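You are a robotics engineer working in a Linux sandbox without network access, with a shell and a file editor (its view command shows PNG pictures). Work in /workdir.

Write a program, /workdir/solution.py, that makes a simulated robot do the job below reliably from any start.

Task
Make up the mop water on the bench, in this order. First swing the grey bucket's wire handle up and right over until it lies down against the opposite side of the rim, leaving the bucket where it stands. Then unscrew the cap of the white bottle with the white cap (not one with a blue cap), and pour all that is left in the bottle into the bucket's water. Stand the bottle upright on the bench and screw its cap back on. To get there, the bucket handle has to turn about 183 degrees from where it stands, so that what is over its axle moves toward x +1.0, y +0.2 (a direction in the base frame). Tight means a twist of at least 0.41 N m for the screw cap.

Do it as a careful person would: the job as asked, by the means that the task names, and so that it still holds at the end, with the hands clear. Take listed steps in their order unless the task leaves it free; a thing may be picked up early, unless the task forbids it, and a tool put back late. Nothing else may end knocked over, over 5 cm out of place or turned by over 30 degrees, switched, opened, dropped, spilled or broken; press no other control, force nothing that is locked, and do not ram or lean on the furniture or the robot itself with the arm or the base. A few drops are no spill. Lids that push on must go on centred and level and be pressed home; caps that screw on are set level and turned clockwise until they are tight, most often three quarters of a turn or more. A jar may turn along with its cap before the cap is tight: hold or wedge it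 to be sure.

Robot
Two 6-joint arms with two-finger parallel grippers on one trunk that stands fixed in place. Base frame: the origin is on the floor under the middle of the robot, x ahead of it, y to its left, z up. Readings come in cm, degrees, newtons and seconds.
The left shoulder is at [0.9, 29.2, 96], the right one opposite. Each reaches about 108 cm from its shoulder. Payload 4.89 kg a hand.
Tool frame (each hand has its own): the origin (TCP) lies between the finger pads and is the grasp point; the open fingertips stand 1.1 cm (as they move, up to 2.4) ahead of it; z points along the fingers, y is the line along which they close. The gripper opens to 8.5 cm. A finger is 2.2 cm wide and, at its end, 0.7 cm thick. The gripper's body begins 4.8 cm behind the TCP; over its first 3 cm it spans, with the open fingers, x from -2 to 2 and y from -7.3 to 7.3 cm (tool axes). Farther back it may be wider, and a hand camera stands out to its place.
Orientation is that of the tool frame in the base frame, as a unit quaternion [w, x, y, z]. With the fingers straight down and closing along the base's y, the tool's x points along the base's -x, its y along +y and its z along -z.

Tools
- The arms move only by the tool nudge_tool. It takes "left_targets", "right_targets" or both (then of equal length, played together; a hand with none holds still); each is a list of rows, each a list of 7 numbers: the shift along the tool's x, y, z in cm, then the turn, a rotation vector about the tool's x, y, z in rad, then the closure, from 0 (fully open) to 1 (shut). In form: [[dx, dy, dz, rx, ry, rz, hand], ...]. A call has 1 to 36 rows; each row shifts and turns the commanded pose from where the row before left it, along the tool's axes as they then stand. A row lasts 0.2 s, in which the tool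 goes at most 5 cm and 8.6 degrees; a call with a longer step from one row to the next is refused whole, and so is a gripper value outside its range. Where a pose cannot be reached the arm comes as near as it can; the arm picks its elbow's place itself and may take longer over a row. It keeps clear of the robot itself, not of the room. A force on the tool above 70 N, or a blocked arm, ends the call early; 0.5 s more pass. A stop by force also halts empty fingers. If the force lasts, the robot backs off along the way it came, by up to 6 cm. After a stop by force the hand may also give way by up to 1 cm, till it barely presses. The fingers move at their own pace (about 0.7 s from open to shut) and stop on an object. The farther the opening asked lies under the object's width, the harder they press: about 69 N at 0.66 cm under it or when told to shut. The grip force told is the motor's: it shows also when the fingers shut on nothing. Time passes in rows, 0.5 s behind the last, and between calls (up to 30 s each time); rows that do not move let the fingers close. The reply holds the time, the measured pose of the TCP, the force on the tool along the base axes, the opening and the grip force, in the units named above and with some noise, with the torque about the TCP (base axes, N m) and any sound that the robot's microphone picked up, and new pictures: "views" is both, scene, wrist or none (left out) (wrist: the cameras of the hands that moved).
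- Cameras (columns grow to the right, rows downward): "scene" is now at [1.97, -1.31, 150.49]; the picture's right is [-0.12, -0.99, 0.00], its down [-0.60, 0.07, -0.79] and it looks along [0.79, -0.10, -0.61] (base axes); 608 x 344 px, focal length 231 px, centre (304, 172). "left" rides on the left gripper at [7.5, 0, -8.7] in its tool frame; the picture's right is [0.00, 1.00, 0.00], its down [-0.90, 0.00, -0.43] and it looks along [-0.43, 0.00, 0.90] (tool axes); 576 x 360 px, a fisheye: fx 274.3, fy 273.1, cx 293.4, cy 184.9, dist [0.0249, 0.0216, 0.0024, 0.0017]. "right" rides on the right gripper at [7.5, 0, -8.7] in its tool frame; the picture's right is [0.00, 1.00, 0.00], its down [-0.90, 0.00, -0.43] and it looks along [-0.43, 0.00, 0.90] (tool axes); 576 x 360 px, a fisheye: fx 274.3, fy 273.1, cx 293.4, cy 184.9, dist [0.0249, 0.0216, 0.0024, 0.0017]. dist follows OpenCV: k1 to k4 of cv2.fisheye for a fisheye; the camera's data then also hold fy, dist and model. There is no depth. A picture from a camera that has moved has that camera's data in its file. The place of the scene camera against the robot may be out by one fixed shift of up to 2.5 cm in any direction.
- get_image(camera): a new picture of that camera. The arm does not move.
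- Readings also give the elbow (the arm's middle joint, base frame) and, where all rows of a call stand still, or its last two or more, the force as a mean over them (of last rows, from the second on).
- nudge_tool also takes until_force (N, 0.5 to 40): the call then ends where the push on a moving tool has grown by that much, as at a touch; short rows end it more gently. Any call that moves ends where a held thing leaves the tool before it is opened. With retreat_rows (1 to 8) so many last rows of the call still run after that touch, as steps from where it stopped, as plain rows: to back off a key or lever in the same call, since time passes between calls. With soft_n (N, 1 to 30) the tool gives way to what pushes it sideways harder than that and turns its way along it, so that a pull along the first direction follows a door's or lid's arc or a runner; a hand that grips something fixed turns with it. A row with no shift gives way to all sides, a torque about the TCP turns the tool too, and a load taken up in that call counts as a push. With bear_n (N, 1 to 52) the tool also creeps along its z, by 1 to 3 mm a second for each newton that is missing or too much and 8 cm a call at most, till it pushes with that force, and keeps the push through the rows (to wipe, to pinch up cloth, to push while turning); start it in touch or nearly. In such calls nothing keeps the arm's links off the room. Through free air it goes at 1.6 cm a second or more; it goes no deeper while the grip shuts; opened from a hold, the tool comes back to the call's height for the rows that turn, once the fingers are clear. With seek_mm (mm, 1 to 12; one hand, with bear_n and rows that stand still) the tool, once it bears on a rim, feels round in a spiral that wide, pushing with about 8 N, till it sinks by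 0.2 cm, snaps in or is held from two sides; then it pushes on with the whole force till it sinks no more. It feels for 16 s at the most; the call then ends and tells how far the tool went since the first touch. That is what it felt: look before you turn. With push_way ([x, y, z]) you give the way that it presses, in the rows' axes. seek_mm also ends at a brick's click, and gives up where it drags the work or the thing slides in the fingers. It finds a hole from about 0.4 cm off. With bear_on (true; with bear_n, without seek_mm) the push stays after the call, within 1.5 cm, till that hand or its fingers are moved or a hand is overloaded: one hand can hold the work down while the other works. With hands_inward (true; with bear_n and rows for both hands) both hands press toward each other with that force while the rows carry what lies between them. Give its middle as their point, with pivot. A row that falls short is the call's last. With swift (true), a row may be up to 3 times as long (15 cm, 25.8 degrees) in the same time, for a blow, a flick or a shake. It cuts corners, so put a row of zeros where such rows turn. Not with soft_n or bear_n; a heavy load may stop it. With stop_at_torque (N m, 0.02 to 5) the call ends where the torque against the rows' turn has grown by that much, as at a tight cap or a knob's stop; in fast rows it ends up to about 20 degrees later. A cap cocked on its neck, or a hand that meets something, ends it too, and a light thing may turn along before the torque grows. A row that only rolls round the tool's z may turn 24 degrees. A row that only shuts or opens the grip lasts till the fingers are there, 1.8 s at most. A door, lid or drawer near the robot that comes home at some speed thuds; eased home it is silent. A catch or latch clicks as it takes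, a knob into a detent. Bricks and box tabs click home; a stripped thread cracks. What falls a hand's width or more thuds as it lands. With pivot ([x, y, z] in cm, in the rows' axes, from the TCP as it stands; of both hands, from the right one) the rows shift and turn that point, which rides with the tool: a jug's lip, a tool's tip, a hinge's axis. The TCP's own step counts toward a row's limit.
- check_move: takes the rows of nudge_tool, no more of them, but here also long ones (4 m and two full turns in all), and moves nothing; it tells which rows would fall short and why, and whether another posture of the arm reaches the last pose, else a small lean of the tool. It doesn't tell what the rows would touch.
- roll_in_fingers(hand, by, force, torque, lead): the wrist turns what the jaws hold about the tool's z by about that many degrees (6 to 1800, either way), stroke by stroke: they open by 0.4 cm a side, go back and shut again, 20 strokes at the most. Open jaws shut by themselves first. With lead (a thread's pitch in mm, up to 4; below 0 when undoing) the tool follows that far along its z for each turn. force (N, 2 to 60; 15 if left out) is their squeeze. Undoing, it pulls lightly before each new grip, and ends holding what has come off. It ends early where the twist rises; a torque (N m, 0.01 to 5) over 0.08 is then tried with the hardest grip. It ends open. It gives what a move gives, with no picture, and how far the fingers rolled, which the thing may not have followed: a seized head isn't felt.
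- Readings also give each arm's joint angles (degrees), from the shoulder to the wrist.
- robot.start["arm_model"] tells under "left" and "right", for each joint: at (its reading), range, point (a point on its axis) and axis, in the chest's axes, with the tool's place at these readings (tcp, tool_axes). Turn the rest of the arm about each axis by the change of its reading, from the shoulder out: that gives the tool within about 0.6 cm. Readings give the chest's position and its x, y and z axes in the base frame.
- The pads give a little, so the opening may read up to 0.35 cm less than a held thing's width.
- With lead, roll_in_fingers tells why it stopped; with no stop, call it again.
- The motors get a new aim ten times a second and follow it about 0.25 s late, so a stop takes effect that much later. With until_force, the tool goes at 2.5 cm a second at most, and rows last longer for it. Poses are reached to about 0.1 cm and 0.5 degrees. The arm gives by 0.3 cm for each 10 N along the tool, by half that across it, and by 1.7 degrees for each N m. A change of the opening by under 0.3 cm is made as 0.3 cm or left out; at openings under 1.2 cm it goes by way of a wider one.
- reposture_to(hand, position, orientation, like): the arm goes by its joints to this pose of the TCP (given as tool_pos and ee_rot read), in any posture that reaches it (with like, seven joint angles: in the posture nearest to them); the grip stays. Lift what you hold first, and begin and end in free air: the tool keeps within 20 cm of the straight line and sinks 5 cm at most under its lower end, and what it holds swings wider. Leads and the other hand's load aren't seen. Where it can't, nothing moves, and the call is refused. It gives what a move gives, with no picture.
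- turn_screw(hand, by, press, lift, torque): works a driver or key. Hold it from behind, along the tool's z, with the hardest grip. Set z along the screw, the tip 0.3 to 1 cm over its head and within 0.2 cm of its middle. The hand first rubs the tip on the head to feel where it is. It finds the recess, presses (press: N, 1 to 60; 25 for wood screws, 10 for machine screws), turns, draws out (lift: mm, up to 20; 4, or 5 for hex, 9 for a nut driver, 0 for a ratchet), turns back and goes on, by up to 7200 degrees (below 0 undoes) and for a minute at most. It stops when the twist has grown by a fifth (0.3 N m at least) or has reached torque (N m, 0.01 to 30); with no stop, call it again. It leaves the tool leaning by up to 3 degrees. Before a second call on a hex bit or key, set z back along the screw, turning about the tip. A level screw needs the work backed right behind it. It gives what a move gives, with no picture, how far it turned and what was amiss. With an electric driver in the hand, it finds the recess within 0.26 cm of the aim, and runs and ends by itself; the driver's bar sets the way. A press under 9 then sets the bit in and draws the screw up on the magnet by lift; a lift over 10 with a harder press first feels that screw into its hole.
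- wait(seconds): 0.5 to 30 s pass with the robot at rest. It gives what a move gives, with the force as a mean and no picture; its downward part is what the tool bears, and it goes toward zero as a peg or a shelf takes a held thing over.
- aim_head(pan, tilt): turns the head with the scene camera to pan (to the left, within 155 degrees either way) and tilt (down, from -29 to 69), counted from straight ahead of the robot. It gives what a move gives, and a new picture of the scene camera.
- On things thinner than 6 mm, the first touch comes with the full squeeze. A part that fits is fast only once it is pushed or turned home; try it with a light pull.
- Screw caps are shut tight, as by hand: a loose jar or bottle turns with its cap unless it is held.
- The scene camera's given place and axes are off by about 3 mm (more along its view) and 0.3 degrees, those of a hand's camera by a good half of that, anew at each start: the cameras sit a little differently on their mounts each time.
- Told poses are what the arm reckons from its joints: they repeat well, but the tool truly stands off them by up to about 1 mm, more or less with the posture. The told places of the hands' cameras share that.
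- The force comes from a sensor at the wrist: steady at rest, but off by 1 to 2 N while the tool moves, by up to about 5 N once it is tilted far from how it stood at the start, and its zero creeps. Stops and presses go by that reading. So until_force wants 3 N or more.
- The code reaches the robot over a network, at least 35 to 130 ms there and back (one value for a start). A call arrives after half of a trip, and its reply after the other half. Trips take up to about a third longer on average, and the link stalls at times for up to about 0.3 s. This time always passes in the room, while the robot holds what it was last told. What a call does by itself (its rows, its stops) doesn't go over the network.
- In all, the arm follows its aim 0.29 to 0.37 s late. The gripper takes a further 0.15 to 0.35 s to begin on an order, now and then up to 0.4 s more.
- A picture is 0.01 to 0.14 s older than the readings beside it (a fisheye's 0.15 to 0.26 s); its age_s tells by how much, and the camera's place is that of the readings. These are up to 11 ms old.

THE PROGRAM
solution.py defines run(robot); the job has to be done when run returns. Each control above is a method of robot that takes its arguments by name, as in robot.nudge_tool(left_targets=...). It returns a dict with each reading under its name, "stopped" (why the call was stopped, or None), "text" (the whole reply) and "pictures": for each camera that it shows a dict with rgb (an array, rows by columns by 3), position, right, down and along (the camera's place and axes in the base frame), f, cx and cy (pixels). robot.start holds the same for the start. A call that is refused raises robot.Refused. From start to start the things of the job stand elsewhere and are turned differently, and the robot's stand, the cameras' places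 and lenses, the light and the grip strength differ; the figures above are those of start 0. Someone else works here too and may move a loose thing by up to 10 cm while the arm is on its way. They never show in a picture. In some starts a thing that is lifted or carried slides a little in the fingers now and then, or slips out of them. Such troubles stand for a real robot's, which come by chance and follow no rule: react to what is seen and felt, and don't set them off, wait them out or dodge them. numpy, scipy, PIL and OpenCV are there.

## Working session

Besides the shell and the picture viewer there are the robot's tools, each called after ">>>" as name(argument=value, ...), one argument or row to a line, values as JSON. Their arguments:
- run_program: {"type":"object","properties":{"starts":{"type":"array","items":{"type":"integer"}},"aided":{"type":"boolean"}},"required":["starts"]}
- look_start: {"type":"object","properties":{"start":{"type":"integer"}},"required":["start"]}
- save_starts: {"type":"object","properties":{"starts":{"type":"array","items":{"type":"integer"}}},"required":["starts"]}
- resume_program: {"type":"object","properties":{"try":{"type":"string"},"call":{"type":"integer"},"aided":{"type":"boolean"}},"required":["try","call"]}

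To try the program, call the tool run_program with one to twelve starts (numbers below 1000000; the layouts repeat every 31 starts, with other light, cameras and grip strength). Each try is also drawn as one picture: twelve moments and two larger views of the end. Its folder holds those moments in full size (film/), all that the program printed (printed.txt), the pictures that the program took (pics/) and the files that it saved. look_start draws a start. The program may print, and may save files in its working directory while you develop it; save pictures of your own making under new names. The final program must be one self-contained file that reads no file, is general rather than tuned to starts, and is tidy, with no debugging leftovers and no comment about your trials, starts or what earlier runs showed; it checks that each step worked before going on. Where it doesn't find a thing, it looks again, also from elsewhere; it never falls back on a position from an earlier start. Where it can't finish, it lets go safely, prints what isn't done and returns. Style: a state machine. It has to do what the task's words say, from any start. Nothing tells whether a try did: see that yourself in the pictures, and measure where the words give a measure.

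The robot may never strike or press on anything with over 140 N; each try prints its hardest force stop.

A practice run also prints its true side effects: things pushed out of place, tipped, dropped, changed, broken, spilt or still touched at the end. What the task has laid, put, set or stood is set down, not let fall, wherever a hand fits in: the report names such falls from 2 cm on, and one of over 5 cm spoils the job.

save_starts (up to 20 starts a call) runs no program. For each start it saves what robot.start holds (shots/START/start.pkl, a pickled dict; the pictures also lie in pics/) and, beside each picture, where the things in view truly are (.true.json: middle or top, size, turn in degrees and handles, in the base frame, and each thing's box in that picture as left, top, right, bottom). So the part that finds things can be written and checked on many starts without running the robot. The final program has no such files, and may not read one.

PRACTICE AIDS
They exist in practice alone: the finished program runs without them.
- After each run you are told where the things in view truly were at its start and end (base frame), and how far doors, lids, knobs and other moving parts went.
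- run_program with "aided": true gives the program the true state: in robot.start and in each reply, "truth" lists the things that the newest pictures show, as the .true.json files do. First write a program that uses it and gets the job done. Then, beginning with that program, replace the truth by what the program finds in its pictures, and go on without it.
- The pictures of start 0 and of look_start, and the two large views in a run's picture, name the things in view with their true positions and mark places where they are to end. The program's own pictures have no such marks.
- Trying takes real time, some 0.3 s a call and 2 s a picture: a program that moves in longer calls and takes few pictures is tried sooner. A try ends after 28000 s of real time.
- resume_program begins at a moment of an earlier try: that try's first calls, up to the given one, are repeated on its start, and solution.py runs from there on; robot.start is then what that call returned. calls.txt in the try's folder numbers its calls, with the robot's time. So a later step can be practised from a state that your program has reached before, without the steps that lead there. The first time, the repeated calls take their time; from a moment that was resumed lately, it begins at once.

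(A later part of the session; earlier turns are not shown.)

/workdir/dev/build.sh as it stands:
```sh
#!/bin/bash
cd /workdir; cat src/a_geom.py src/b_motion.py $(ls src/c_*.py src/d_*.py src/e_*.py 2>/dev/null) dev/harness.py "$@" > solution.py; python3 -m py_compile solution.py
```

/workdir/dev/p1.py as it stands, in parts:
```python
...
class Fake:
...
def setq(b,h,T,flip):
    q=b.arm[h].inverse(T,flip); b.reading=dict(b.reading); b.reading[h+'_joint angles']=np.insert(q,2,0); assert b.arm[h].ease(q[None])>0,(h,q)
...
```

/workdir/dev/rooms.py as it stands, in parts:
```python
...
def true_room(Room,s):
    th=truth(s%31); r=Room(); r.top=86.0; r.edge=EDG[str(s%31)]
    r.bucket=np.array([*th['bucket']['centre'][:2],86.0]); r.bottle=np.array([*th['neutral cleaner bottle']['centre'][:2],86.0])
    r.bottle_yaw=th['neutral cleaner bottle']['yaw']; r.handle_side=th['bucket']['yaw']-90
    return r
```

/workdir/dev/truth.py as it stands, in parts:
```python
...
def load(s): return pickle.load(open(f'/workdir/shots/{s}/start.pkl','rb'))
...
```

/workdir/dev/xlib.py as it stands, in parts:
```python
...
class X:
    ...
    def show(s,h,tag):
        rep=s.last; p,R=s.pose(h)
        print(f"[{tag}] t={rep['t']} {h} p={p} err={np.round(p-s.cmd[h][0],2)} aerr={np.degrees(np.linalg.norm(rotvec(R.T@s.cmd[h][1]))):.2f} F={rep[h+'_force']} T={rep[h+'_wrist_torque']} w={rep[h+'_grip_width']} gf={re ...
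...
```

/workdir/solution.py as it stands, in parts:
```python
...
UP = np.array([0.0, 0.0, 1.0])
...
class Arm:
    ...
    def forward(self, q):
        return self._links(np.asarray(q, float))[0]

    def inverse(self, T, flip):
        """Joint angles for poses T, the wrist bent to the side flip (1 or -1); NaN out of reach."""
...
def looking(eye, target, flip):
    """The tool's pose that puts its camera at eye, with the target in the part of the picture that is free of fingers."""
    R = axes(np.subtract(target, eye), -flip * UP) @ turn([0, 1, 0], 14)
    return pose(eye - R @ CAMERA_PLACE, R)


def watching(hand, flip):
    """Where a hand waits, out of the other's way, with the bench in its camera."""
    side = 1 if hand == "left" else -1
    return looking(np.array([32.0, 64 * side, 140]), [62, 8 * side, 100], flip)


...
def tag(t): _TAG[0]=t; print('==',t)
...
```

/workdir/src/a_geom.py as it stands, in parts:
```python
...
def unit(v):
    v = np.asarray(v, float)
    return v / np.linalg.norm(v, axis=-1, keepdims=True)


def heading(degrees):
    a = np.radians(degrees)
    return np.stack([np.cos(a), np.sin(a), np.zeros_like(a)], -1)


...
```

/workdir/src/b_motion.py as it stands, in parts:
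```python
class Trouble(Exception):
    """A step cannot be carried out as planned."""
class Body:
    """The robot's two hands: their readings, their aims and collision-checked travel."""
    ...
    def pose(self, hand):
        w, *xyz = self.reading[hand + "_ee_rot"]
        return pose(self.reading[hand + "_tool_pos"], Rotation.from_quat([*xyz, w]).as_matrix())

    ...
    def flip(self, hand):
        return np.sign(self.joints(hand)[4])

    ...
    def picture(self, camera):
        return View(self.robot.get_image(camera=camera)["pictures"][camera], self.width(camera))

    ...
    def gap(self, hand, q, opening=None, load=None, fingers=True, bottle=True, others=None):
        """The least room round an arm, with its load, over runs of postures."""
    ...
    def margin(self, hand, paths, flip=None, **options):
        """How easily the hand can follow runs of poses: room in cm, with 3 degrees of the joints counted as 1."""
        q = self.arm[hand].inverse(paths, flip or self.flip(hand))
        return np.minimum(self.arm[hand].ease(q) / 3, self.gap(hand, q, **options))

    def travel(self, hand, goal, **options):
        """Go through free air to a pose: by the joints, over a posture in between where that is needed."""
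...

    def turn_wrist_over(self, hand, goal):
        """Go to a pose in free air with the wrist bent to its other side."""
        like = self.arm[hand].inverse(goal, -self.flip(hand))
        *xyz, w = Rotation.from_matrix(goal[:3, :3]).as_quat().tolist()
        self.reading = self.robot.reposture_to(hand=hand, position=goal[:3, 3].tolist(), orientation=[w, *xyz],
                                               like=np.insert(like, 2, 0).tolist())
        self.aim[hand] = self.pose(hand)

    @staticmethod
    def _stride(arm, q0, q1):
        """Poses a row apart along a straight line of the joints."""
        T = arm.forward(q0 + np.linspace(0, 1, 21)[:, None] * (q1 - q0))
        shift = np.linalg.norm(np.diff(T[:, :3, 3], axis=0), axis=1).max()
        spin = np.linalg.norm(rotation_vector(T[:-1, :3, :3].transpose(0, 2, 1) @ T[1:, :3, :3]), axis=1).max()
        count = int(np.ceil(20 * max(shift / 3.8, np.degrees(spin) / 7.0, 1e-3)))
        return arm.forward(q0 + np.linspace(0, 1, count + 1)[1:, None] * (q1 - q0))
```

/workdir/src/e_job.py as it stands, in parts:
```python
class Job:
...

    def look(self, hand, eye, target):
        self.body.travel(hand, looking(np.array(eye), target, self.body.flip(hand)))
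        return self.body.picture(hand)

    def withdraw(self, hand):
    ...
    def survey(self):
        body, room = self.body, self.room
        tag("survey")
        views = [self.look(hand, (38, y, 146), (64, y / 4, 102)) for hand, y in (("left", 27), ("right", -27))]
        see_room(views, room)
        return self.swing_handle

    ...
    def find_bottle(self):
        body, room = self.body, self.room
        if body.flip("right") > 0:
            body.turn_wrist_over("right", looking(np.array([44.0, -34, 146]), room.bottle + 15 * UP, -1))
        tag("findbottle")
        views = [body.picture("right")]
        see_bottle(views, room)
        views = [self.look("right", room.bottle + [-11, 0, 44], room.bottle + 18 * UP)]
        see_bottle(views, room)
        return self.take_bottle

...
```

>>> run_program(
  starts=[2,8],
  aided=true,
)

```text
start 2: the program ran to its end; ended at 31 s after 20 calls; force stops 0; side effects: none; picture: runs/013_start2/film.png
truly, at the start (base frame, cm): bucket handle middle [58.5, 10.5, 109.8], turned to 93.0 degrees (shut 93.0, open -93.0); neutral cleaner bottle middle [71.0, -25.0, 96.6], turned 10.0 degrees; bucket middle [63.0, 23.0, 99.2], turned -20.0 degrees; pad bench top top [92.3, 15.0, 86.0], turned -90.0 degrees
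truly, at the end (base frame, cm): bucket handle middle [67.5, 35.5, 109.8], turned to -93.0 degrees (shut 93.0, open -93.0); neutral cleaner bottle middle [71.0, -25.0, 96.6], turned 10.0 degrees; bucket middle [63.0, 23.1, 99.2], turned -20.0 degrees; pad bench top top [92.3, 15.0, 86.0], turned -90.0 degrees
truly, parts that move: bucket handle turns from 93 (shut) to -93 (open) degrees: 93 at the start, -93 to 93 on the way, -93 at the end; brush drawer slides from 0 (shut) to 400 (open) mm: 0 at the start, 0 to 0 on the way, 0 at the end
survey
   #1 nudge  t=2.3 Lx8 p=[46.14,20.65,140.9] F=[-0.1,-0.2,-0.8] T=[0.01,-0.05,0.03] w=8.53 g=0.1 q=[4,-11,0,66,74,78,-32]
   #2 get_i {'camera': 'left'} t=None H93.0 bottle[71.0,-25.0,96.6] y10.0 t0 bucket[63.0,23.0,99.2] y-20.0 t0
   #3 nudge  t=4.7 Rx8 p=[46.13,-20.74,140.92] F=[0.6,-0.6,1.2] T=[0.03,0.15,0.05] w=8.53 g=0.1 q=[4,-11,0,66,75,77,-32]
   #4 get_i {'camera': 'right'} t=None H93.0 bottle[71.0,-25.0,96.6] y10.0 t0 bucket[63.0,23.0,99.2] y-20.0 t0 cap[71.0,-25.0,106.6] y10.0 t0
edge 47.4
===== swing_handle
   #5 nudge  t=8.3 Rx12 p=[37.45,-53.85,138.98] F=[0.3,-1.1,2.8] T=[-0.13,0.2,0.05] w=8.53 g=0.0 q=[-71,-9,0,62,20,59,-142]
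   #6 nudge  t=11.0 Lx10 p=[56.54,5.2,117.93] F=[-0.7,-0.2,0.1] T=[0.05,-0.07,-0.06] w=8.53 g=0.0 q=[39,27,0,56,66,132,26]
== prefork
   #7 get_i {'camera': 'left'} t=None H93.0 bottle[71.0,-25.0,96.6] y10.0 t0 bucket[63.0,23.0,99.2] y-20.0 t0 cap[71.0,-25.0,106.6] y10.0 t0
   #8 get_i {'camera': 'right'} t=None H93.0 bottle[71.0,-25.0,96.6] y10.0 t0 bucket[63.0,23.0,99.2] y-20.0 t0 cap[71.0,-25.0,106.6] y10.0 t0
   #9 nudge  t=13.9 Lx10 p=[58.73,11.25,111.63] F=[-1.3,-0.4,-0.1] T=[0.07,-0.15,-0.12] w=8.53 g=0.1 q=[33,22,0,74,84,134,18]
   #10 nudge  t=21.8 Lx36 p=[66.5,32.73,121.39] F=[1.3,0.9,0.9] T=[0.02,0.13,-0.08] w=4.39 g=0.1 q=[-12,21,0,54,61,70,-35]
   #11 nudge  t=24.9 Lx12 p=[67.11,34.23,111.06] F=[1.8,0.5,1.6] T=[0.11,0.16,-0.15] w=8.4 g=0.1 q=[-18,26,0,66,59,56,-48]
   #12 nudge  t=26.8 Lx6 p=[69.27,40.25,117.41] F=[1.8,0.1,0.7] T=[0.05,0.17,-0.2] w=8.4 g=0.0 q=[-23,32,0,46,44,59,-52]
== postfork
   #13 get_i {'camera': 'left'} t=None H-93.0 bottle[71.0,-25.0,96.6] y10.0 t0 bucket[63.0,23.1,99.2] y-20.0 t0
   #14 get_i {'camera': 'right'} t=None H-93.0 bottle[71.0,-25.0,96.6] y10.0 t0 bucket[63.0,23.1,99.2] y-20.0 t0
   #15 nudge  t=30.5 Lx14 p=[37.44,54.0,138.92] F=[1.1,0.1,-1.4] T=[-0.11,0.07,-0.1] w=8.4 g=0.1 q=[-71,-9,0,62,20,59,-142]
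== check
   #16 get_i {'camera': 'left'} t=None H-93.0 bottle[71.0,-25.0,96.6] y10.0 t0 bucket[63.0,23.1,99.2] y-20.0 t0
===== find_bottle
TROUBLE it found no way there; nothing moved
== trouble
   #17 get_i {'camera': 'left'} t=None H-93.0 bottle[71.0,-25.0,96.6] y10.0 t0 bucket[63.0,23.1,99.2] y-20.0 t0
   #18 get_i {'camera': 'right'} t=None H-93.0 bottle[71.0,-25.0,96.6] y10.0 t0 bucket[63.0,23.1,99.2] y-20.0 t0
   #19 get_i {'camera': 'scene'} t=None H-93.0 bottle[71.0,-25.0,96.6] y10.0 t0 bucket[63.0,23.1,99.2] y-20.0 t0

start 8: the program ran to its end; ended at 33 s after 20 calls; force stops 0; side effects: none; picture: runs/013_start8/film.png
truly, at the start (base frame, cm): bucket handle middle [68.0, -16.8, 109.8], turned to 93.0 degrees (shut 93.0, open -93.0); neutral cleaner bottle middle [73.3, -37.4, 96.6], turned -131.0 degrees; bucket middle [69.8, -3.6, 99.2], turned -8.0 degrees
truly, at the end (base frame, cm): bucket handle middle [71.6, 9.6, 109.8], turned to -93.0 degrees (shut 93.0, open -93.0); neutral cleaner bottle middle [73.3, -37.4, 96.6], turned -131.0 degrees; bucket middle [69.8, -3.5, 99.2], turned -8.0 degrees; pad bench top top [97.3, 5.0, 86.0], turned -90.0 degrees
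truly, parts that move: bucket handle turns from 93 (shut) to -93 (open) degrees: 93 at the start, -93 to 93 on the way, -93 at the end; brush drawer slides from 0 (shut) to 400 (open) mm: 0 at the start, 0 to 0 on the way, 0 at the end
 survey
== survey
   #1 nudge  t=2.2 Lx8 p=[46.09,20.67,140.93] F=[-0.2,-0.6,0.0] T=[0.08,-0.05,0.03] w=8.53 g=0.0 q=[3,-11,0,67,75,77,-32]
   #2 get_i {'camera': 'left'} t=None H93.0 bottle[73.3,-37.4,96.6] y-131.0 t0 bucket[69.8,-3.6,99.2] y-8.0 t0
   #3 nudge  t=4.5 Rx8 p=[46.1,-20.65,140.92] F=[-0.6,0.1,0.0] T=[0.0,-0.11,-0.05] w=8.53 g=0.1 q=[4,-11,0,66,75,77,-32]
   #4 get_i {'camera': 'right'} t=None H93.0 bottle[73.3,-37.4,96.6] y-131.0 t0 bucket[69.8,-3.6,99.2] y-8.0 t0
edge 52.4
===== swing_handle
   #5 nudge  t=8.0 Rx12 p=[37.42,-53.83,138.93] F=[-0.4,0.6,-0.7] T=[0.01,-0.09,-0.09] w=8.53 g=0.1 q=[-71,-9,0,62,20,59,-142]
   #6 nudge  t=12.2 Lx18 p=[58.75,-19.59,116.4] F=[1.0,1.7,0.1] T=[-0.07,0.13,-0.14] w=8.53 g=0.0 q=[55,43,0,48,104,149,20]
== prefork
   #7 get_i {'camera': 'left'} t=None H93.0 bottle[73.3,-37.4,96.6] y-131.0 t0 bucket[69.8,-3.6,99.2] y-8.0 t0 cap[73.3,-37.4,106.6] y-131.0 t0
   #8 get_i {'camera': 'right'} t=None H93.0 bottle[73.3,-37.4,96.6] y-131.0 t0 bucket[69.8,-3.6,99.2] y-8.0 t0 cap[73.3,-37.4,106.6] y-131.0 t0
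   #9 nudge  t=15.0 Lx10 p=[65.68,-16.03,111.91] F=[0.8,0.6,0.4] T=[-0.02,0.13,-0.05] w=8.53 g=0.1 q=[49,45,0,54,120,147,10]
   #10 nudge  t=22.8 Lx36 p=[68.09,7.08,121.54] F=[0.0,-0.1,0.1] T=[0.11,0.0,0.03] w=4.35 g=1.0 q=[14,8,0,94,151,78,22]
   #11 nudge  t=26.0 Lx12 p=[69.13,8.9,111.38] F=[-0.5,-0.8,-0.7] T=[0.04,-0.11,0.06] w=8.44 g=0.0 q=[6,15,0,108,178,58,34]
   #12 nudge  t=27.8 Lx6 p=[63.49,14.24,115.78] F=[0.5,-1.2,-1.2] T=[0.02,-0.09,0.01] w=8.44 g=0.1 q=[0,2,0,116,170,53,29]
== postfork
   #13 get_i {'camera': 'left'} t=None H-93.0 bottle[73.3,-37.4,96.6] y-131.0 t0 bucket[69.8,-3.5,99.2] y-8.0 t0
   #14 get_i {'camera': 'right'} t=None H-93.0 bottle[73.3,-37.4,96.6] y-131.0 t0 bucket[69.8,-3.5,99.2] y-8.0 t0
   #15 nudge  t=33.0 Lx21 p=[37.4,53.94,138.84] F=[-0.3,-0.8,-0.8] T=[0.03,-0.09,0.02] w=8.44 g=0.1 q=[-71,-9,0,62,20,59,-142]
== check
   #16 get_i {'camera': 'left'} t=None H-93.0 bottle[73.3,-37.4,96.6] y-131.0 t0 bucket[69.8,-3.5,99.2] y-8.0 t0
===== find_bottle
TROUBLE it found no way there; nothing moved
== trouble
   #17 get_i {'camera': 'left'} t=None H-93.0 bottle[73.3,-37.4,96.6] y-131.0 t0 bucket[69.8,-3.5,99.2] y-8.0 t0
   #18 get_i {'camera': 'right'} t=None H-93.0 bottle[73.3,-37.4,96.6] y-131.0 t0 bucket[69.8,-3.5,99.2] y-8.0 t0
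   #19 get_i {'camera': 'scene'} t=None H-93.0 bottle[73.3,-37.4,96.6] y-131.0 t0 bucket[69.8,-3.5,99.2] y-8.0 t0
```

```bash
cd /workdir; cat > dev/show.sh <<'E'
#!/bin/bash
# usage: show.sh rundir [from-pattern] [to-pattern]
awk -v a="${2:-.}" -v b="${3:-NEVER}" '$0~a{p=1} p&&$0~b{exit} p' /workdir/runs/$1/printed.txt | grep -v '^$' | sed -e "s/{'camera': '\(.*\)'} t=None/\1/" -e 's/ bucket\[[^]]*\] y[-0-9.]* t0//' -e 's/ H-93.0//' -e "s/'//g" | cut -c1-${W:-330}
E
chmod +x dev/show.sh; dev/show.sh 013_start2 '= find_bottle'
```

```text
===== find_bottle
TROUBLE it found no way there; nothing moved
== trouble
   #17 get_i left bottle[71.0,-25.0,96.6] y10.0 t0
   #18 get_i right bottle[71.0,-25.0,96.6] y10.0 t0
   #19 get_i scene bottle[71.0,-25.0,96.6] y10.0 t0
```

```bash
cd /workdir; python3 - <<'E'
p='src/b_motion.py'; s=open(p).read()
a=s.index('    def turn_wrist_over'); b=s.index('    @staticmethod')
s=s[:a]+'''    def bend_wrist(self, hand, flip):
        """Bend the wrist to the side flip, high above the bench, by a small move of that joint alone."""
        if self.flip(hand) == flip:
            return
        before, after = (np.array([-35, -10, 75, 30, 16 * side, 0.0]) for side in (-flip, flip))
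        self.travel(hand, self.arm[hand].forward(before))
        goal = self.arm[hand].forward(after)
        *xyz, w = Rotation.from_matrix(goal[:3, :3]).as_quat().tolist()
        self.reading = self.robot.reposture_to(hand=hand, position=goal[:3, 3].tolist(), orientation=[w, *xyz],
                                               like=np.insert(after, 2, 0).tolist())
        self.aim[hand] = self.pose(hand)

'''+s[b:]
open(p,'w').write(s)
p='src/e_job.py'; s=open(p).read()
s=s.replace('''        if body.flip("right") > 0:
            body.turn_wrist_over("right", looking(np.array([44.0, -34, 146]), room.bottle + 15 * UP, -1))
        tag("findbottle")
        views = [body.picture("right")]
''','''        body.bend_wrist("right", -1)
        tag("findbottle")
        views = [self.look("right", (44, -34, 146), room.bottle + 15 * UP)]
''')
open(p,'w').write(s)
E
cd dev; python3 - <<'E'
exec(open('p1.py').read().split('def test')[0])
room=true_room(Room,7); b=Body(Fake(load(8)),room); a=b.arm['right']; setq(b,'left',watching('left',1),1)
for f in (1,-1): q=np.array([-35,-10,75,30,16*f,0.]); print(a.forward(q)[:3,3],a.forward(q)[:3,2],b.gap('right',q[None]))
for s in range(31):
    room=true_room(Room,s); b.room=room
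    print(s,[a.inverse(looking(e,t,-1),-1).round().astype(int).tolist() for e,t in ((np.array([44,-34,146.]),room.bottle+15*UP),(room.bottle+[-11,0,44],room.bottle+18*UP))])
E
cd ..; dev/build.sh dev/a1.py; sed -i "s/print('\\\\n'\*40)/print(' '*3000)/" dev/a1.py; dev/build.sh dev/a1.py; tail -2 solution.py
```

```text
[ 53.7 -30.6 143.2] [ 0.4  0.9 -0.2] 12.504351843671323
[ 59.9 -35.  154.2] [0.7 0.7 0.2] 12.504351843671323
0 [[-35, -9, 73, 270, -48, -54], [13, 17, 63, -64, -98, 11]]
1 [[-35, -8, 72, 266, -50, -57], [13, 11, 69, -63, -98, 11]]
2 [[-29, -11, 71, 276, -58, -37], [5, 13, 68, -63, -93, 4]]
3 [[-11, -7, 65, 278, -86, -4], [-13, 2, 80, -62, -82, -10]]
4 [[-27, -12, 72, 281, -61, -29], [3, 17, 62, -64, -92, 2]]
5 [[-19, -8, 65, 273, -74, -21], [-6, 0, 82, -61, -87, -5]]
6 [[-37, -10, 76, 273, -42, -56], [17, 26, 49, -69, -100, 14]]
7 [[-25, -5, 63, 262, -69, -38], [-2, -7, 89, -62, -89, -2]]
8 [[-10, -10, 68, -74, -88, -2], [-13, 11, 70, -63, -82, -10]]
9 [[-24, -13, 74, -73, -64, -22], [1, 23, 53, -66, -91, 1]]
10 [[-32, -3, 64, 255, -60, -64], [8, -7, 88, -62, -95, 6]]
11 [[-25, -12, 71, 282, -64, -25], [1, 16, 64, -63, -90, 1]]
12 [[-34, -7, 70, 263, -53, -59], [12, 6, 76, -62, -97, 10]]
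13 [[-27, -6, 65, 265, -65, -40], [1, -3, 85, -61, -90, 1]]
14 [[-36, -4, 70, 255, -51, -76], [18, 4, 78, -62, -101, 15]]
15 [[-27, -3, 61, 257, -67, -48], [-1, -11, 92, -62, -90, -1]]
16 [[-32, -8, 69, 267, -56, -50], [8, 6, 76, -62, -95, 7]]
17 [[-29, -10, 71, 275, -58, -38], [5, 12, 69, -62, -93, 4]]
18 [[-37, -2, 70, 250, -49, -88], [24, 5, 78, -63, -104, 19]]
19 [[-32, -10, 72, 273, -54, -45], [9, 13, 67, -63, -95, 7]]
20 [[-6, -7, 65, 281, -94, 5], [-17, 4, 78, -62, -80, -14]]
21 [[-22, -10, 69, 278, -69, -24], [-2, 8, 73, -62, -89, -1]]
22 [[-17, -10, 68, 280, -77, -14], [-7, 7, 74, -62, -86, -5]]
23 [[-37, -6, 72, 259, -47, -73], [19, 11, 71, -63, -101, 16]]
24 [[-30, -7, 68, 266, -59, -47], [6, 2, 80, -61, -93, 4]]
25 [[-4, -4, 61, 275, -97, 8], [-20, -3, 85, -62, -78, -16]]
26 [[-23, -8, 66, 272, -69, -28], [-2, 2, 80, -61, -89, -2]]
27 [[-36, -6, 72, 260, -48, -69], [18, 10, 72, -63, -100, 14]]
28 [[-18, -12, 70, -75, -74, -15], [-5, 15, 65, -63, -87, -4]]
29 [[-35, -12, 77, 280, -45, -45], [13, 32, 41, -71, -98, 11]]
30 [[-37, -2, 70, 249, -49, -88], [24, 4, 78, -63, -104, 19]]
        if state is None: break
    print(' '*3000)
```

```bash
cd /workdir; python3 - <<'E'
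p='src/e_job.py'; s=open(p).read()
s=s.replace('''    def look(self, hand, eye, target):
        self.body.travel(hand, looking(np.array(eye), target, self.body.flip(hand)))
        return self.body.picture(hand)
''','''    def look(self, hand, target, distance, direction):
        """A picture of a place, looking about in a direction and well down, from a pose that the hand gets to easily."""
        body = self.body
        for aside, dip in product((0, -20, 20, -40, 40), (50, 40, 60)):
            sight = unit(heading(direction + aside) - np.tan(np.radians(dip)) * UP)
            goal = looking(target - distance * sight, target, body.flip(hand))
            if body.margin(hand, goal[None]) > 3.5:
                body.travel(hand, goal)
                return body.picture(hand)
        raise Trouble("the %s hand finds no place to look from" % hand)
''')
s=s.replace('''[self.look(hand, (38, y, 146), (64, y / 4, 102)) for hand, y in (("left", 27), ("right", -27))]''',
 '''[self.look(hand, np.array([66, y, 104]), 52, -3 * y) for hand, y in (("left", 9), ("right", -9))]''')
s=s.replace('''self.look("right", (44, -34, 146), room.bottle + 15 * UP)''','''self.look("right", room.bottle + 15 * UP, 42, 30)''')
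s=s.replace('''self.look("right", room.bottle + [-11, 0, 44], room.bottle + 18 * UP)''','''self.look("right", room.bottle + 18 * UP, 27, -10)''')
open(p,'w').write(s)
E
dev/build.sh dev/a1.py
```

```text
(no output)
```

>>> run_program(
  starts=[2,8],
  aided=true,
)

```text
start 2: the program ran to its end; ended at 277 s after 102 calls; force stops 0; side effects: none; picture: runs/014_start2/film.png
truly, at the start (base frame, cm): bucket handle middle [58.5, 10.5, 109.8], turned to 93.0 degrees (shut 93.0, open -93.0); neutral cleaner bottle middle [71.0, -25.0, 96.6], turned 10.0 degrees; bucket middle [63.0, 23.0, 99.2], turned -20.0 degrees; pad bench top top [92.3, 15.0, 86.0], turned -90.0 degrees
truly, at the end (base frame, cm): bucket handle middle [67.5, 35.5, 109.8], turned to -93.0 degrees (shut 93.0, open -93.0); neutral cleaner bottle middle [57.5, -12.0, 96.6], turned 11.0 degrees; bucket middle [63.0, 23.0, 99.2], turned -20.0 degrees; pad bench top top [92.3, 15.0, 86.0], turned -90.0 degrees
truly, parts that move: bucket handle turns from 93 (shut) to -93 (open) degrees: 93 at the start, -93 to 93 on the way, -93 at the end; brush drawer slides from 0 (shut) to 400 (open) mm: 0 at the start, 0 to 0 on the way, 0 at the end; glove drawer slides from 0 (shut) to 400 (open) mm: 0 at the start, 0 to 0 on the way, 0 at the end; trigger turns from 0 (shut) to 20 (open) degrees: -0 at the start, -0 to -0 on the way, -0 at the end; pad drawer slides from 0 (shut) to 400 (open) mm: 0 at the start, 0 to 0 on the way, 0 at the end

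start 8: the program ran to its end; ended at 250 s after 101 calls; force stops 0; side effects: none; picture: runs/014_start8/film.png
truly, at the start (base frame, cm): bucket handle middle [68.0, -16.8, 109.8], turned to 93.0 degrees (shut 93.0, open -93.0); neutral cleaner bottle middle [73.3, -37.4, 96.6], turned -131.0 degrees; bucket middle [69.8, -3.6, 99.2], turned -8.0 degrees
truly, at the end (base frame, cm): bucket handle middle [71.7, 9.6, 109.8], turned to -93.0 degrees (shut 93.0, open -93.0); neutral cleaner bottle middle [60.6, 26.1, 96.6], turned -156.0 degrees; bucket middle [69.9, -3.6, 99.2], turned -8.0 degrees; pad bench top top [97.3, 5.0, 86.0], turned -90.0 degrees
truly, parts that move: bucket handle turns from 93 (shut) to -93 (open) degrees: 93 at the start, -93 to 93 on the way, -93 at the end; brush drawer slides from 0 (shut) to 400 (open) mm: 0 at the start, 0 to 0 on the way, 0 at the end; glove drawer slides from 0 (shut) to 400 (open) mm: 0 at the start, 0 to 0 on the way, 0 at the end; pad drawer slides from 0 (shut) to 400 (open) mm: 0 at the start, 0 to 0 on the way, 0 at the end
```

```bash
cd /workdir; dev/show.sh 014_start2 '= find_bottle'
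```

```text
===== find_bottle
   #17 nudge  t=35.1 Rx21 p=[53.68,-30.66,143.21] F=[-1.1,-2.7,3.3] T=[-0.35,0.21,-0.01] w=8.53 g=0.1 q=[-35,-10,0,74,29,16,-1]
   #18 repos {hand: right} t=36.6 Rx0 p=[59.99,-35.03,154.18] F=[-2.2,-2.2,2.3] T=[-0.36,0.35,-0.1] w=8.53 g=0.0 q=[-35,-10,0,75,29,-16,0]
== findbottle
   #19 nudge  t=40.3 Rx15 p=[46.84,-29.07,121.92] F=[-0.7,-0.3,0.9] T=[-0.02,0.06,0.01] w=8.53 g=0.1 q=[-11,-18,0,97,-49,-73,-13]
   #20 get_i right bottle[71.0,-25.0,96.6] y10.0 t0 cap[71.0,-25.0,106.6] y10.0 t0
   #21 nudge  t=42.1 Rx5 p=[56.41,-22.26,113.54] F=[-1.0,-0.2,-0.8] T=[-0.02,-0.16,0.04] w=8.53 g=0.0 q=[16,5,0,89,-35,-111,16]
   #22 get_i right bottle[71.0,-25.0,96.6] y10.0 t0 cap[71.0,-25.0,106.6] y10.0 t0
===== take_bottle
   #23 nudge  t=43.7 Rx4 p=[58.37,-27.05,104.5] F=[-0.5,-0.2,0.6] T=[-0.03,0.07,0.0] w=8.53 g=0.1 q=[-4,-3,0,115,-4,-77,-6]
== take7
   #24 get_i right bottle[71.0,-25.0,96.6] y10.0 t0 cap[71.0,-25.0,106.6] y10.0 t0
   #25 nudge  t=45.5 Rx5 p=[63.68,-26.01,101.97] F=[-0.7,-0.3,0.7] T=[-0.06,0.04,0.0] w=8.53 g=0.0 q=[-2,6,0,110,0,-79,-5]
== take0
   #26 get_i right bottle[71.0,-25.0,96.6] y10.0 t0 cap[71.0,-25.0,106.6] y10.0 t0
   #27 nudge  t=47.5 Rx6 p=[69.98,-24.9,99.0] F=[-1.3,-0.5,0.6] T=[-0.03,0.02,0.01] w=8.53 g=0.1 q=[0,16,0,102,3,-81,-4]
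== around
   #28 get_i right bottle[71.0,-25.0,96.6] y10.0 t0 cap[71.0,-25.0,106.6] y10.0 t0
   #29 nudge  t=49.7 Rx1 p=[69.94,-24.97,99.01] F=[-0.8,-0.9,0.5] T=[0.0,0.02,0.05] w=6.73 g=68.2 q=[0,16,0,102,3,-81,-4]
===== stand_bottle
   #30 nudge  t=51.4 Rx3 p=[69.96,-24.96,100.47] F=[-0.8,-0.7,-1.7] T=[-0.01,0.0,0.03] w=6.73 g=68.3 q=[0,16,0,101,1,-81,-4]
   #31 nudge  t=54.1 Rx10 p=[56.39,-12.01,100.49] F=[-0.6,-0.9,-0.8] T=[-0.04,0.17,0.09] w=6.73 g=68.0 q=[19,7,0,111,3,-94,2]
   #32 nudge {until_force: 5} t=55.9 Rx8 p=[56.32,-12.01,99.0] F=[-0.7,-0.7,1.5] T=[0.0,0.13,0.04] w=6.73 g=67.6 q=[19,8,0,112,6,-94,2] STOP: stopped in row 6 (right hand): the force on the tool changed by as much as was asked; the commanded pose now lies on the rows line, as far along as the tool got || 
set down stopped in row 6 (right hand): the force on the tool changed by as much as was asked; the commanded pose now lies on the rows line, as far along as the tool got 0.0
   #33 nudge  t=57.4 Rx1 p=[56.32,-12.01,99.0] F=[-0.5,-0.6,1.0] T=[-0.04,0.13,0.04] w=8.53 g=0.1 q=[19,8,0,112,6,-94,2]
== released
   #34 get_i right bottle[57.4,-11.8,96.6] y15.0 t0 cap[57.4,-11.8,106.6] y15.0 t0
   #35 nudge  t=59.2 Rx5 p=[57.47,-11.98,99.04] F=[-1.8,-1.0,0.6] T=[-0.09,0.11,0.03] w=8.53 g=0.0 q=[19,10,0,127,47,-94,0]
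   #36 nudge  t=61.3 Rx1 p=[57.46,-11.97,99.04] F=[-2.0,-0.8,0.4] T=[-0.09,0.09,0.03] w=6.73 g=67.9 q=[19,10,0,127,47,-94,0]
===== unscrew_cap
   #37 nudge  t=62.8 Lx1 p=[37.37,53.92,138.94] F=[1.2,0.0,-1.4] T=[-0.12,0.09,-0.09] w=5.51 g=0.1 q=[-71,-9,0,62,20,59,-142]
== cap
   #38 nudge  t=69.1 Lx28 p=[57.58,-11.96,115.94] F=[0.3,0.8,0.2] T=[-0.14,0.06,-0.02] w=5.51 g=0.0 q=[36,37,0,37,74,90,-90]
   #39 get_i left bottle[57.5,-12.0,96.6] y15.0 t0 cap[57.5,-12.1,106.6] y15.0 t0
   #40 nudge  t=72.4 Lx12 p=[57.57,-11.91,116.02] F=[0.1,0.2,-0.2] T=[-0.03,0.01,-0.01] w=5.51 g=0.1 q=[36,37,0,38,75,90,90]
   #41 get_i left bottle[57.5,-12.0,96.6] y15.0 t0 cap[57.5,-12.0,106.6] y15.0 t0
   #42 nudge  t=74.5 Lx6 p=[57.56,-11.92,116.02] F=[0.1,0.1,0.1] T=[-0.03,0.01,-0.02] w=5.51 g=0.1 q=[36,37,0,38,75,90,0]
   #43 nudge  t=77.0 Lx9 p=[57.64,-11.91,107.98] F=[0.0,0.6,0.3] T=[-0.11,-0.01,0.01] w=5.51 g=0.0 q=[36,35,0,53,88,90,0]
   #44 nudge  t=78.7 Lx1 p=[57.62,-11.95,108.02] F=[-1.3,-1.6,0.7] T=[-0.12,0.01,-0.01] w=3.37 g=69.7 q=[36,35,0,53,88,90,0]
== capheld
   #45 get_i left bottle[57.5,-11.9,96.6] y15.0 t0 cap[57.6,-12.0,106.6] y15.0 t0
   #46 get_i right bottle[57.5,-11.9,96.6] y15.0 t0 cap[57.6,-12.0,106.6] y15.0 t0
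   #47 roll_ {hand: left, by: -900, force: 50, lead: -3} t=112.3 Lx0 p=[57.62,-12.04,108.87] F=[0.1,0.3,-0.2] T=[-0.04,0.01,-0.03] w=3.37 g=69.3 q=[36,35,0,51,86,90,153] STOP: it has come off its thread and is still held || fingers rolled: -331.0 | strokes: 4 | stopped: it has come off its thread and is still held
   #48 nudge  t=114.2 Lx6 p=[57.62,-12.03,111.87] F=[0.0,0.3,-0.5] T=[-0.04,-0.02,-0.04] w=3.37 g=69.7 q=[36,36,0,46,81,90,153]
== capoff
   #49 get_i left bottle[57.5,-12.0,96.6] y15.0 t0 cap[57.5,-12.0,110.4] y-10.0 t1
   #50 get_i right bottle[57.5,-12.0,96.6] y15.0 t0 cap[57.5,-12.0,110.4] y-10.0 t1
   #51 nudge  t=115.5 Lx2 p=[57.61,-12.03,115.78] F=[0.4,0.5,-0.1] T=[-0.08,0.05,-0.02] w=3.37 g=69.5 q=[36,38,0,37,74,90,153]
===== pour
   #52 nudge  t=124.0 Lx36 p=[68.72,48.63,131.2] F=[-0.3,-0.2,-1.2] T=[0.1,-0.1,-0.01] w=3.37 g=68.9 q=[-14,2,0,79,118,101,35]
   #53 nudge  t=126.9 Lx11 p=[61.22,49.02,97.99] F=[0.0,0.5,0.2] T=[-0.07,0.0,0.0] w=3.37 g=70.0 q=[-21,11,0,102,113,90,0]
== parked
   #54 get_i left bottle[57.5,-12.0,96.6] y15.0 t0 cap[61.1,48.9,96.6] y-105.0 t0
   #55 wait {seconds: 1} t=128.6 Lx0 p=[61.22,49.04,98.02] F=[0.0,0.1,0.2] T=[-0.03,-0.01,0.01] w=3.37 g=69.9 q=[-21,11,0,102,113,90,0] Rx0 p=[57.45,-11.99,99.03] F=[-1.9,-1.1,0.4] T=[-0.13,0.04,0.05] w=6.73 g=67.9 q=[19,10,0,127,47,-94,0]
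   #56 nudge  t=129.9 Rx3 p=[57.46,-11.98,100.52] F=[-1.9,-0.9,-1.5] T=[-0.06,0.06,0.01] w=6.73 g=68.6 q=[19,8,0,126,45,-94,0]
   #57 wait {seconds: 1} t=131.5 Lx0 p=[61.23,49.04,98.01] F=[0.1,0.0,-0.1] T=[-0.02,0.01,0.01] w=3.37 g=69.6 q=[-21,11,0,102,113,90,0] Rx0 p=[57.46,-11.98,100.51] F=[-1.9,-0.9,-1.6] T=[-0.07,0.06,0.0] w=6.73 g=68.1 q=[19,8,0,126,45,-94,0]
   #58 nudge  t=137.4 Rx26 p=[62.27,21.81,127.46] F=[-1.9,-0.9,-1.3] T=[-0.08,0.08,0.01] w=6.73 g=68.1 q=[48,39,0,39,-12,-123,0]
   #59 wait {seconds: 1} t=139.0 Lx0 p=[61.23,49.01,98.03] F=[0.2,0.8,-0.2] T=[-0.12,0.03,0.01] w=3.37 g=69.9 q=[-21,11,0,102,113,90,0] Rx0 p=[62.27,21.78,127.46] F=[-1.7,-0.9,-1.6] T=[-0.06,0.04,0.02] w=6.73 g=67.9 q=[48,39,0,39,-12,-123,0]
== prepour
   #60 get_i right bottle[62.3,21.8,125.0] y15.0 t0 cap[61.1,48.9,96.6] y-105.0 t0
   #61 nudge  t=147.1 Rx36 p=[64.01,15.5,123.25] F=[-1.7,-1.0,-1.1] T=[-0.06,0.09,0.02] w=6.73 g=67.5 q=[43,30,0,59,-1,-118,-106]
   #62 nudge  t=151.8 Rx20 p=[62.24,21.84,125.73] F=[-1.5,-1.1,-0.1] T=[-0.08,0.07,0.05] w=6.73 g=65.4 q=[49,38,0,43,-10,-123,-165]
   #63 wait {seconds: 2} t=154.4 Lx0 p=[61.23,49.01,98.03] F=[0.0,0.7,0.0] T=[-0.1,0.01,0.0] w=3.37 g=69.4 q=[-21,11,0,102,113,90,0] Rx0 p=[62.25,21.82,125.75] F=[-1.5,-1.0,-0.2] T=[-0.07,0.05,0.05] w=6.73 g=64.1 q=[48,38,0,43,-10,-123,-165]
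   #64 wait {seconds: 2} t=157.0 Lx0 p=[61.23,49.01,98.03] F=[-0.1,0.8,0.0] T=[-0.11,-0.01,-0.01] w=3.37 g=69.5 q=[-21,11,0,102,113,90,0] Rx0 p=[62.25,21.83,125.75] F=[-1.4,-1.1,-0.1] T=[-0.08,0.07,0.06] w=6.73 g=64.8 q=[48,38,0,43,-10,-123,-165]
== poured
   #65 get_i right bottle[62.5,21.2,128.2] y16.0 t165 cap[61.1,48.9,96.6] y-106.0 t0
   #66 nudge  t=163.4 Rx28 p=[62.25,21.86,127.47] F=[-1.4,-1.3,0.1] T=[-0.07,0.1,0.09] w=6.73 g=64.9 q=[48,39,0,39,-12,-123,0]
   #67 wait {seconds: 1} t=165.0 Lx0 p=[61.23,49.02,98.03] F=[0.1,0.9,0.2] T=[-0.13,0.02,-0.01] w=3.37 g=69.8 q=[-21,11,0,102,113,90,0] Rx0 p=[62.25,21.83,127.49] F=[-1.4,-1.0,-0.1] T=[-0.07,0.08,0.05] w=6.73 g=64.9 q=[48,39,0,39,-12,-123,0]
   #68 nudge  t=171.1 Rx27 p=[57.36,-11.83,100.42] F=[-1.6,-0.9,0.1] T=[-0.08,0.1,0.03] w=6.73 g=64.8 q=[19,9,0,126,44,-94,0]
   #69 wait {seconds: 1} t=172.7 Lx0 p=[61.23,49.01,98.03] F=[0.2,0.0,0.5] T=[-0.01,0.03,-0.02] w=3.37 g=69.5 q=[-21,11,0,102,113,90,0] Rx0 p=[57.37,-11.83,100.44] F=[-1.8,-0.9,0.2] T=[-0.07,0.11,0.03] w=6.73 g=64.4 q=[19,9,0,126,44,-94,0]
   #70 nudge {until_force: 5} t=174.5 Rx8 p=[57.43,-11.81,99.05] F=[-1.6,-0.9,1.2] T=[-0.08,-0.03,0.04] w=6.73 g=64.2 q=[19,10,0,127,47,-94,0] STOP: stopped in row 6 (right hand): the force on the tool changed by as much as was asked; the commanded pose now lies on the rows line, as far along as the tool got || 
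set down stopped in row 6 (right hand): the force on the tool changed by as much as was asked; the commanded pose now lies on the rows line, as far along as the tool got 0.04999999999999716
   #71 nudge  t=175.8 Rx1 p=[57.42,-11.81,99.05] F=[-1.7,-1.2,0.4] T=[-0.07,0.05,0.07] w=8.53 g=0.0 q=[19,10,0,127,47,-94,0]
   #72 nudge  t=176.7 Rx1 p=[57.39,-12.04,98.97] F=[-1.8,-1.1,0.6] T=[-0.08,0.1,0.04] w=8.53 g=0.1 q=[19,10,0,127,48,-94,0]
   #73 nudge  t=178.7 Rx1 p=[57.38,-12.03,98.97] F=[-1.8,-0.8,0.3] T=[-0.07,0.06,0.03] w=6.73 g=69.0 q=[19,10,0,127,48,-94,0]
   #74 wait {seconds: 1} t=180.5 Lx0 p=[61.23,49.01,98.03] F=[0.1,0.1,0.3] T=[-0.03,0.03,-0.02] w=3.37 g=69.2 q=[-21,11,0,102,113,90,0] Rx0 p=[57.38,-12.03,98.97] F=[-1.9,-0.7,0.4] T=[-0.08,0.06,0.01] w=6.73 g=69.0 q=[19,10,0,127,48,-94,0]
== parked2
   #75 get_i left bottle[57.6,-12.0,96.6] y13.0 t0 cap[61.1,48.9,96.6] y-106.0 t0
===== seat_cap
== mouth
   #76 nudge  t=189.4 Lx36 p=[68.57,15.18,144.33] F=[0.0,-0.2,-2.1] T=[0.02,-0.21,0.03] w=3.37 g=70.0 q=[16,16,0,44,97,101,-68]
   #77 nudge  t=192.3 Lx11 p=[57.51,-12.03,116.19] F=[0.6,0.8,0.5] T=[-0.13,0.12,-0.02] w=3.37 g=69.4 q=[36,37,0,37,74,90,-90]
   #78 get_i left bottle[57.6,-12.0,96.6] y13.0 t0 cap[57.5,-12.0,114.7] y107.0 t0
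   #79 nudge  t=195.5 Lx12 p=[57.48,-11.96,116.21] F=[0.3,0.6,0.1] T=[-0.1,0.02,0.0] w=3.37 g=69.7 q=[36,37,0,38,75,90,90]
   #80 get_i left bottle[57.6,-12.0,96.6] y13.0 t0 cap[57.4,-12.0,114.8] y-73.0 t0
cap in hand [0.08 0.04 0.51] 0
   #81 nudge  t=197.1 Lx4 p=[57.65,-11.96,110.67] F=[0.2,0.8,-0.1] T=[-0.12,0.02,0.01] w=3.37 g=70.0 q=[36,35,0,49,84,90,90]
== overmouth
   #82 get_i left bottle[57.6,-12.0,96.6] y13.0 t0 cap[57.5,-12.0,109.2] y-73.0 t0
   #83 get_i right bottle[57.6,-12.0,96.6] y13.0 t0 cap[57.5,-12.0,109.2] y-73.0 t0
   #84 nudge {until_force: 5} t=200.0 Lx10 p=[57.66,-11.98,108.33] F=[0.1,0.6,0.4] T=[-0.04,-0.04,-0.01] w=3.37 g=69.8 q=[36,35,0,53,88,90,90] STOP: stopped in row 10 (left hand): the force on the tool changed by as much as was asked; the commanded pose now lies on the rows line, as far along as the tool got || 
== touch
   #85 get_i right bottle[57.6,-12.0,96.6] y13.0 t0 cap[57.6,-12.0,106.9] y-73.0 t0
   #86 nudge {bear_n: 10, seek_mm: 4} t=217.5 Lx10 p=[57.65,-12.05,108.32] F=[-0.7,3.0,7.7] T=[0.01,0.07,-0.05] w=3.37 g=69.9 q=[36,35,0,53,88,90,90] || the left tool went since the first touch: [0.0, -0.07, 0.01]
== sought
   #87 get_i right bottle[57.5,-12.0,96.6] y13.0 t0 cap[57.6,-12.1,106.9] y-73.0 t0
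===== tighten_cap
   #88 roll_ {hand: left, by: 720, force: 30, lead: 3, torque: 0.8} t=245.3 Lx0 p=[57.65,-12.06,108.06] F=[0.2,0.3,0.1] T=[-0.04,0.03,0.0] w=4.96 g=0.0 q=[36,35,0,52,87,90,-12] STOP: the twist at the wrist rose to the torque asked for || fingers rolled: 267.0 | strokes: 4 | stopped: the twist at the wrist rose to the torque aske
== tight
   #89 get_i right bottle[57.5,-12.0,96.6] y13.0 t0 cap[57.6,-12.0,106.6] y16.0 t0
   #90 nudge  t=246.9 Lx1 p=[57.65,-12.05,108.07] F=[0.5,0.6,0.4] T=[-0.04,0.01,0.0] w=3.4 g=69.8 q=[36,35,0,52,87,90,-12]
   #91 nudge {stop_at_torque: 0.8} t=248.3 Lx20 p=[57.66,-12.1,108.07] F=[0.0,1.1,0.4] T=[-0.07,0.0,0.13] w=3.4 g=69.5 q=[36,36,0,52,87,90,-14] STOP: stopped in row 4 (left hand): the torque grew by the amount asked; the commanded pose is now the measured one || 
   #92 wait {seconds: 1} t=249.9 Lx0 p=[57.66,-12.09,108.07] F=[0.3,0.9,0.0] T=[-0.1,0.02,0.05] w=3.4 g=69.4 q=[36,36,0,52,87,90,-14] Rx0 p=[57.37,-12.05,98.96] F=[-2.0,-0.9,-0.1] T=[-0.06,0.0,-0.12] w=6.73 g=69.2 q=[20,11,0,127,48,-97,0]
   #93 get_i right bottle[57.5,-12.0,96.6] y11.0 t0 cap[57.6,-12.1,106.6] y14.0 t0
===== finish
   #94 nudge  t=251.5 Lx1 p=[57.67,-12.09,108.07] F=[0.4,0.7,-0.2] T=[-0.11,0.03,-0.02] w=6.05 g=0.0 q=[36,36,0,52,87,90,-14]
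   #95 nudge  t=253.2 Lx5 p=[57.66,-12.08,115.06] F=[0.0,0.8,-0.2] T=[-0.12,-0.01,-0.01] w=6.05 g=0.0 q=[36,37,0,38,75,90,-14]
   #96 nudge  t=259.5 Lx28 p=[37.56,54.06,138.82] F=[1.5,-0.2,-1.6] T=[-0.1,0.06,-0.11] w=6.05 g=0.1 q=[-71,-9,0,62,20,59,-142]
   #97 nudge  t=261.0 Rx1 p=[57.37,-12.03,98.96] F=[-2.0,-0.9,0.3] T=[-0.09,0.07,0.0] w=8.53 g=0.0 q=[20,11,0,127,48,-97,0]
   #98 nudge  t=262.9 Rx6 p=[50.56,-13.69,98.93] F=[-1.8,-0.7,0.1] T=[-0.06,0.03,0.0] w=8.53 g=0.1 q=[22,3,0,136,49,-98,0]
== end
   #99 get_i right bottle[57.5,-12.0,96.6] y11.0 t0 cap[57.5,-12.0,106.6] y14.0 t0
   #100 nudge  t=264.7 Rx5 p=[50.54,-13.69,104.97] F=[-1.8,-0.7,-0.1] T=[-0.06,0.0,0.0] w=8.53 g=0.0 q=[22,-5,0,132,37,-98,0]
   #101 nudge  t=272.9 Rx36 p=[35.46,-43.86,146.33] F=[-3.7,-2.5,2.7] T=[-0.53,0.21,-0.58] w=8.53 g=0.1 q=[-48,-4,0,115,164,-73,-118]
   #102 nudge  t=276.8 Rx16 p=[33.52,-58.31,129.94] F=[-1.3,-1.9,3.5] T=[-0.37,0.22,-0.07] w=8.53 g=0.1 q=[-86,4,0,101,216,-58,-168]
                                                                                                                                                                                                                                                                                                                                          
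```

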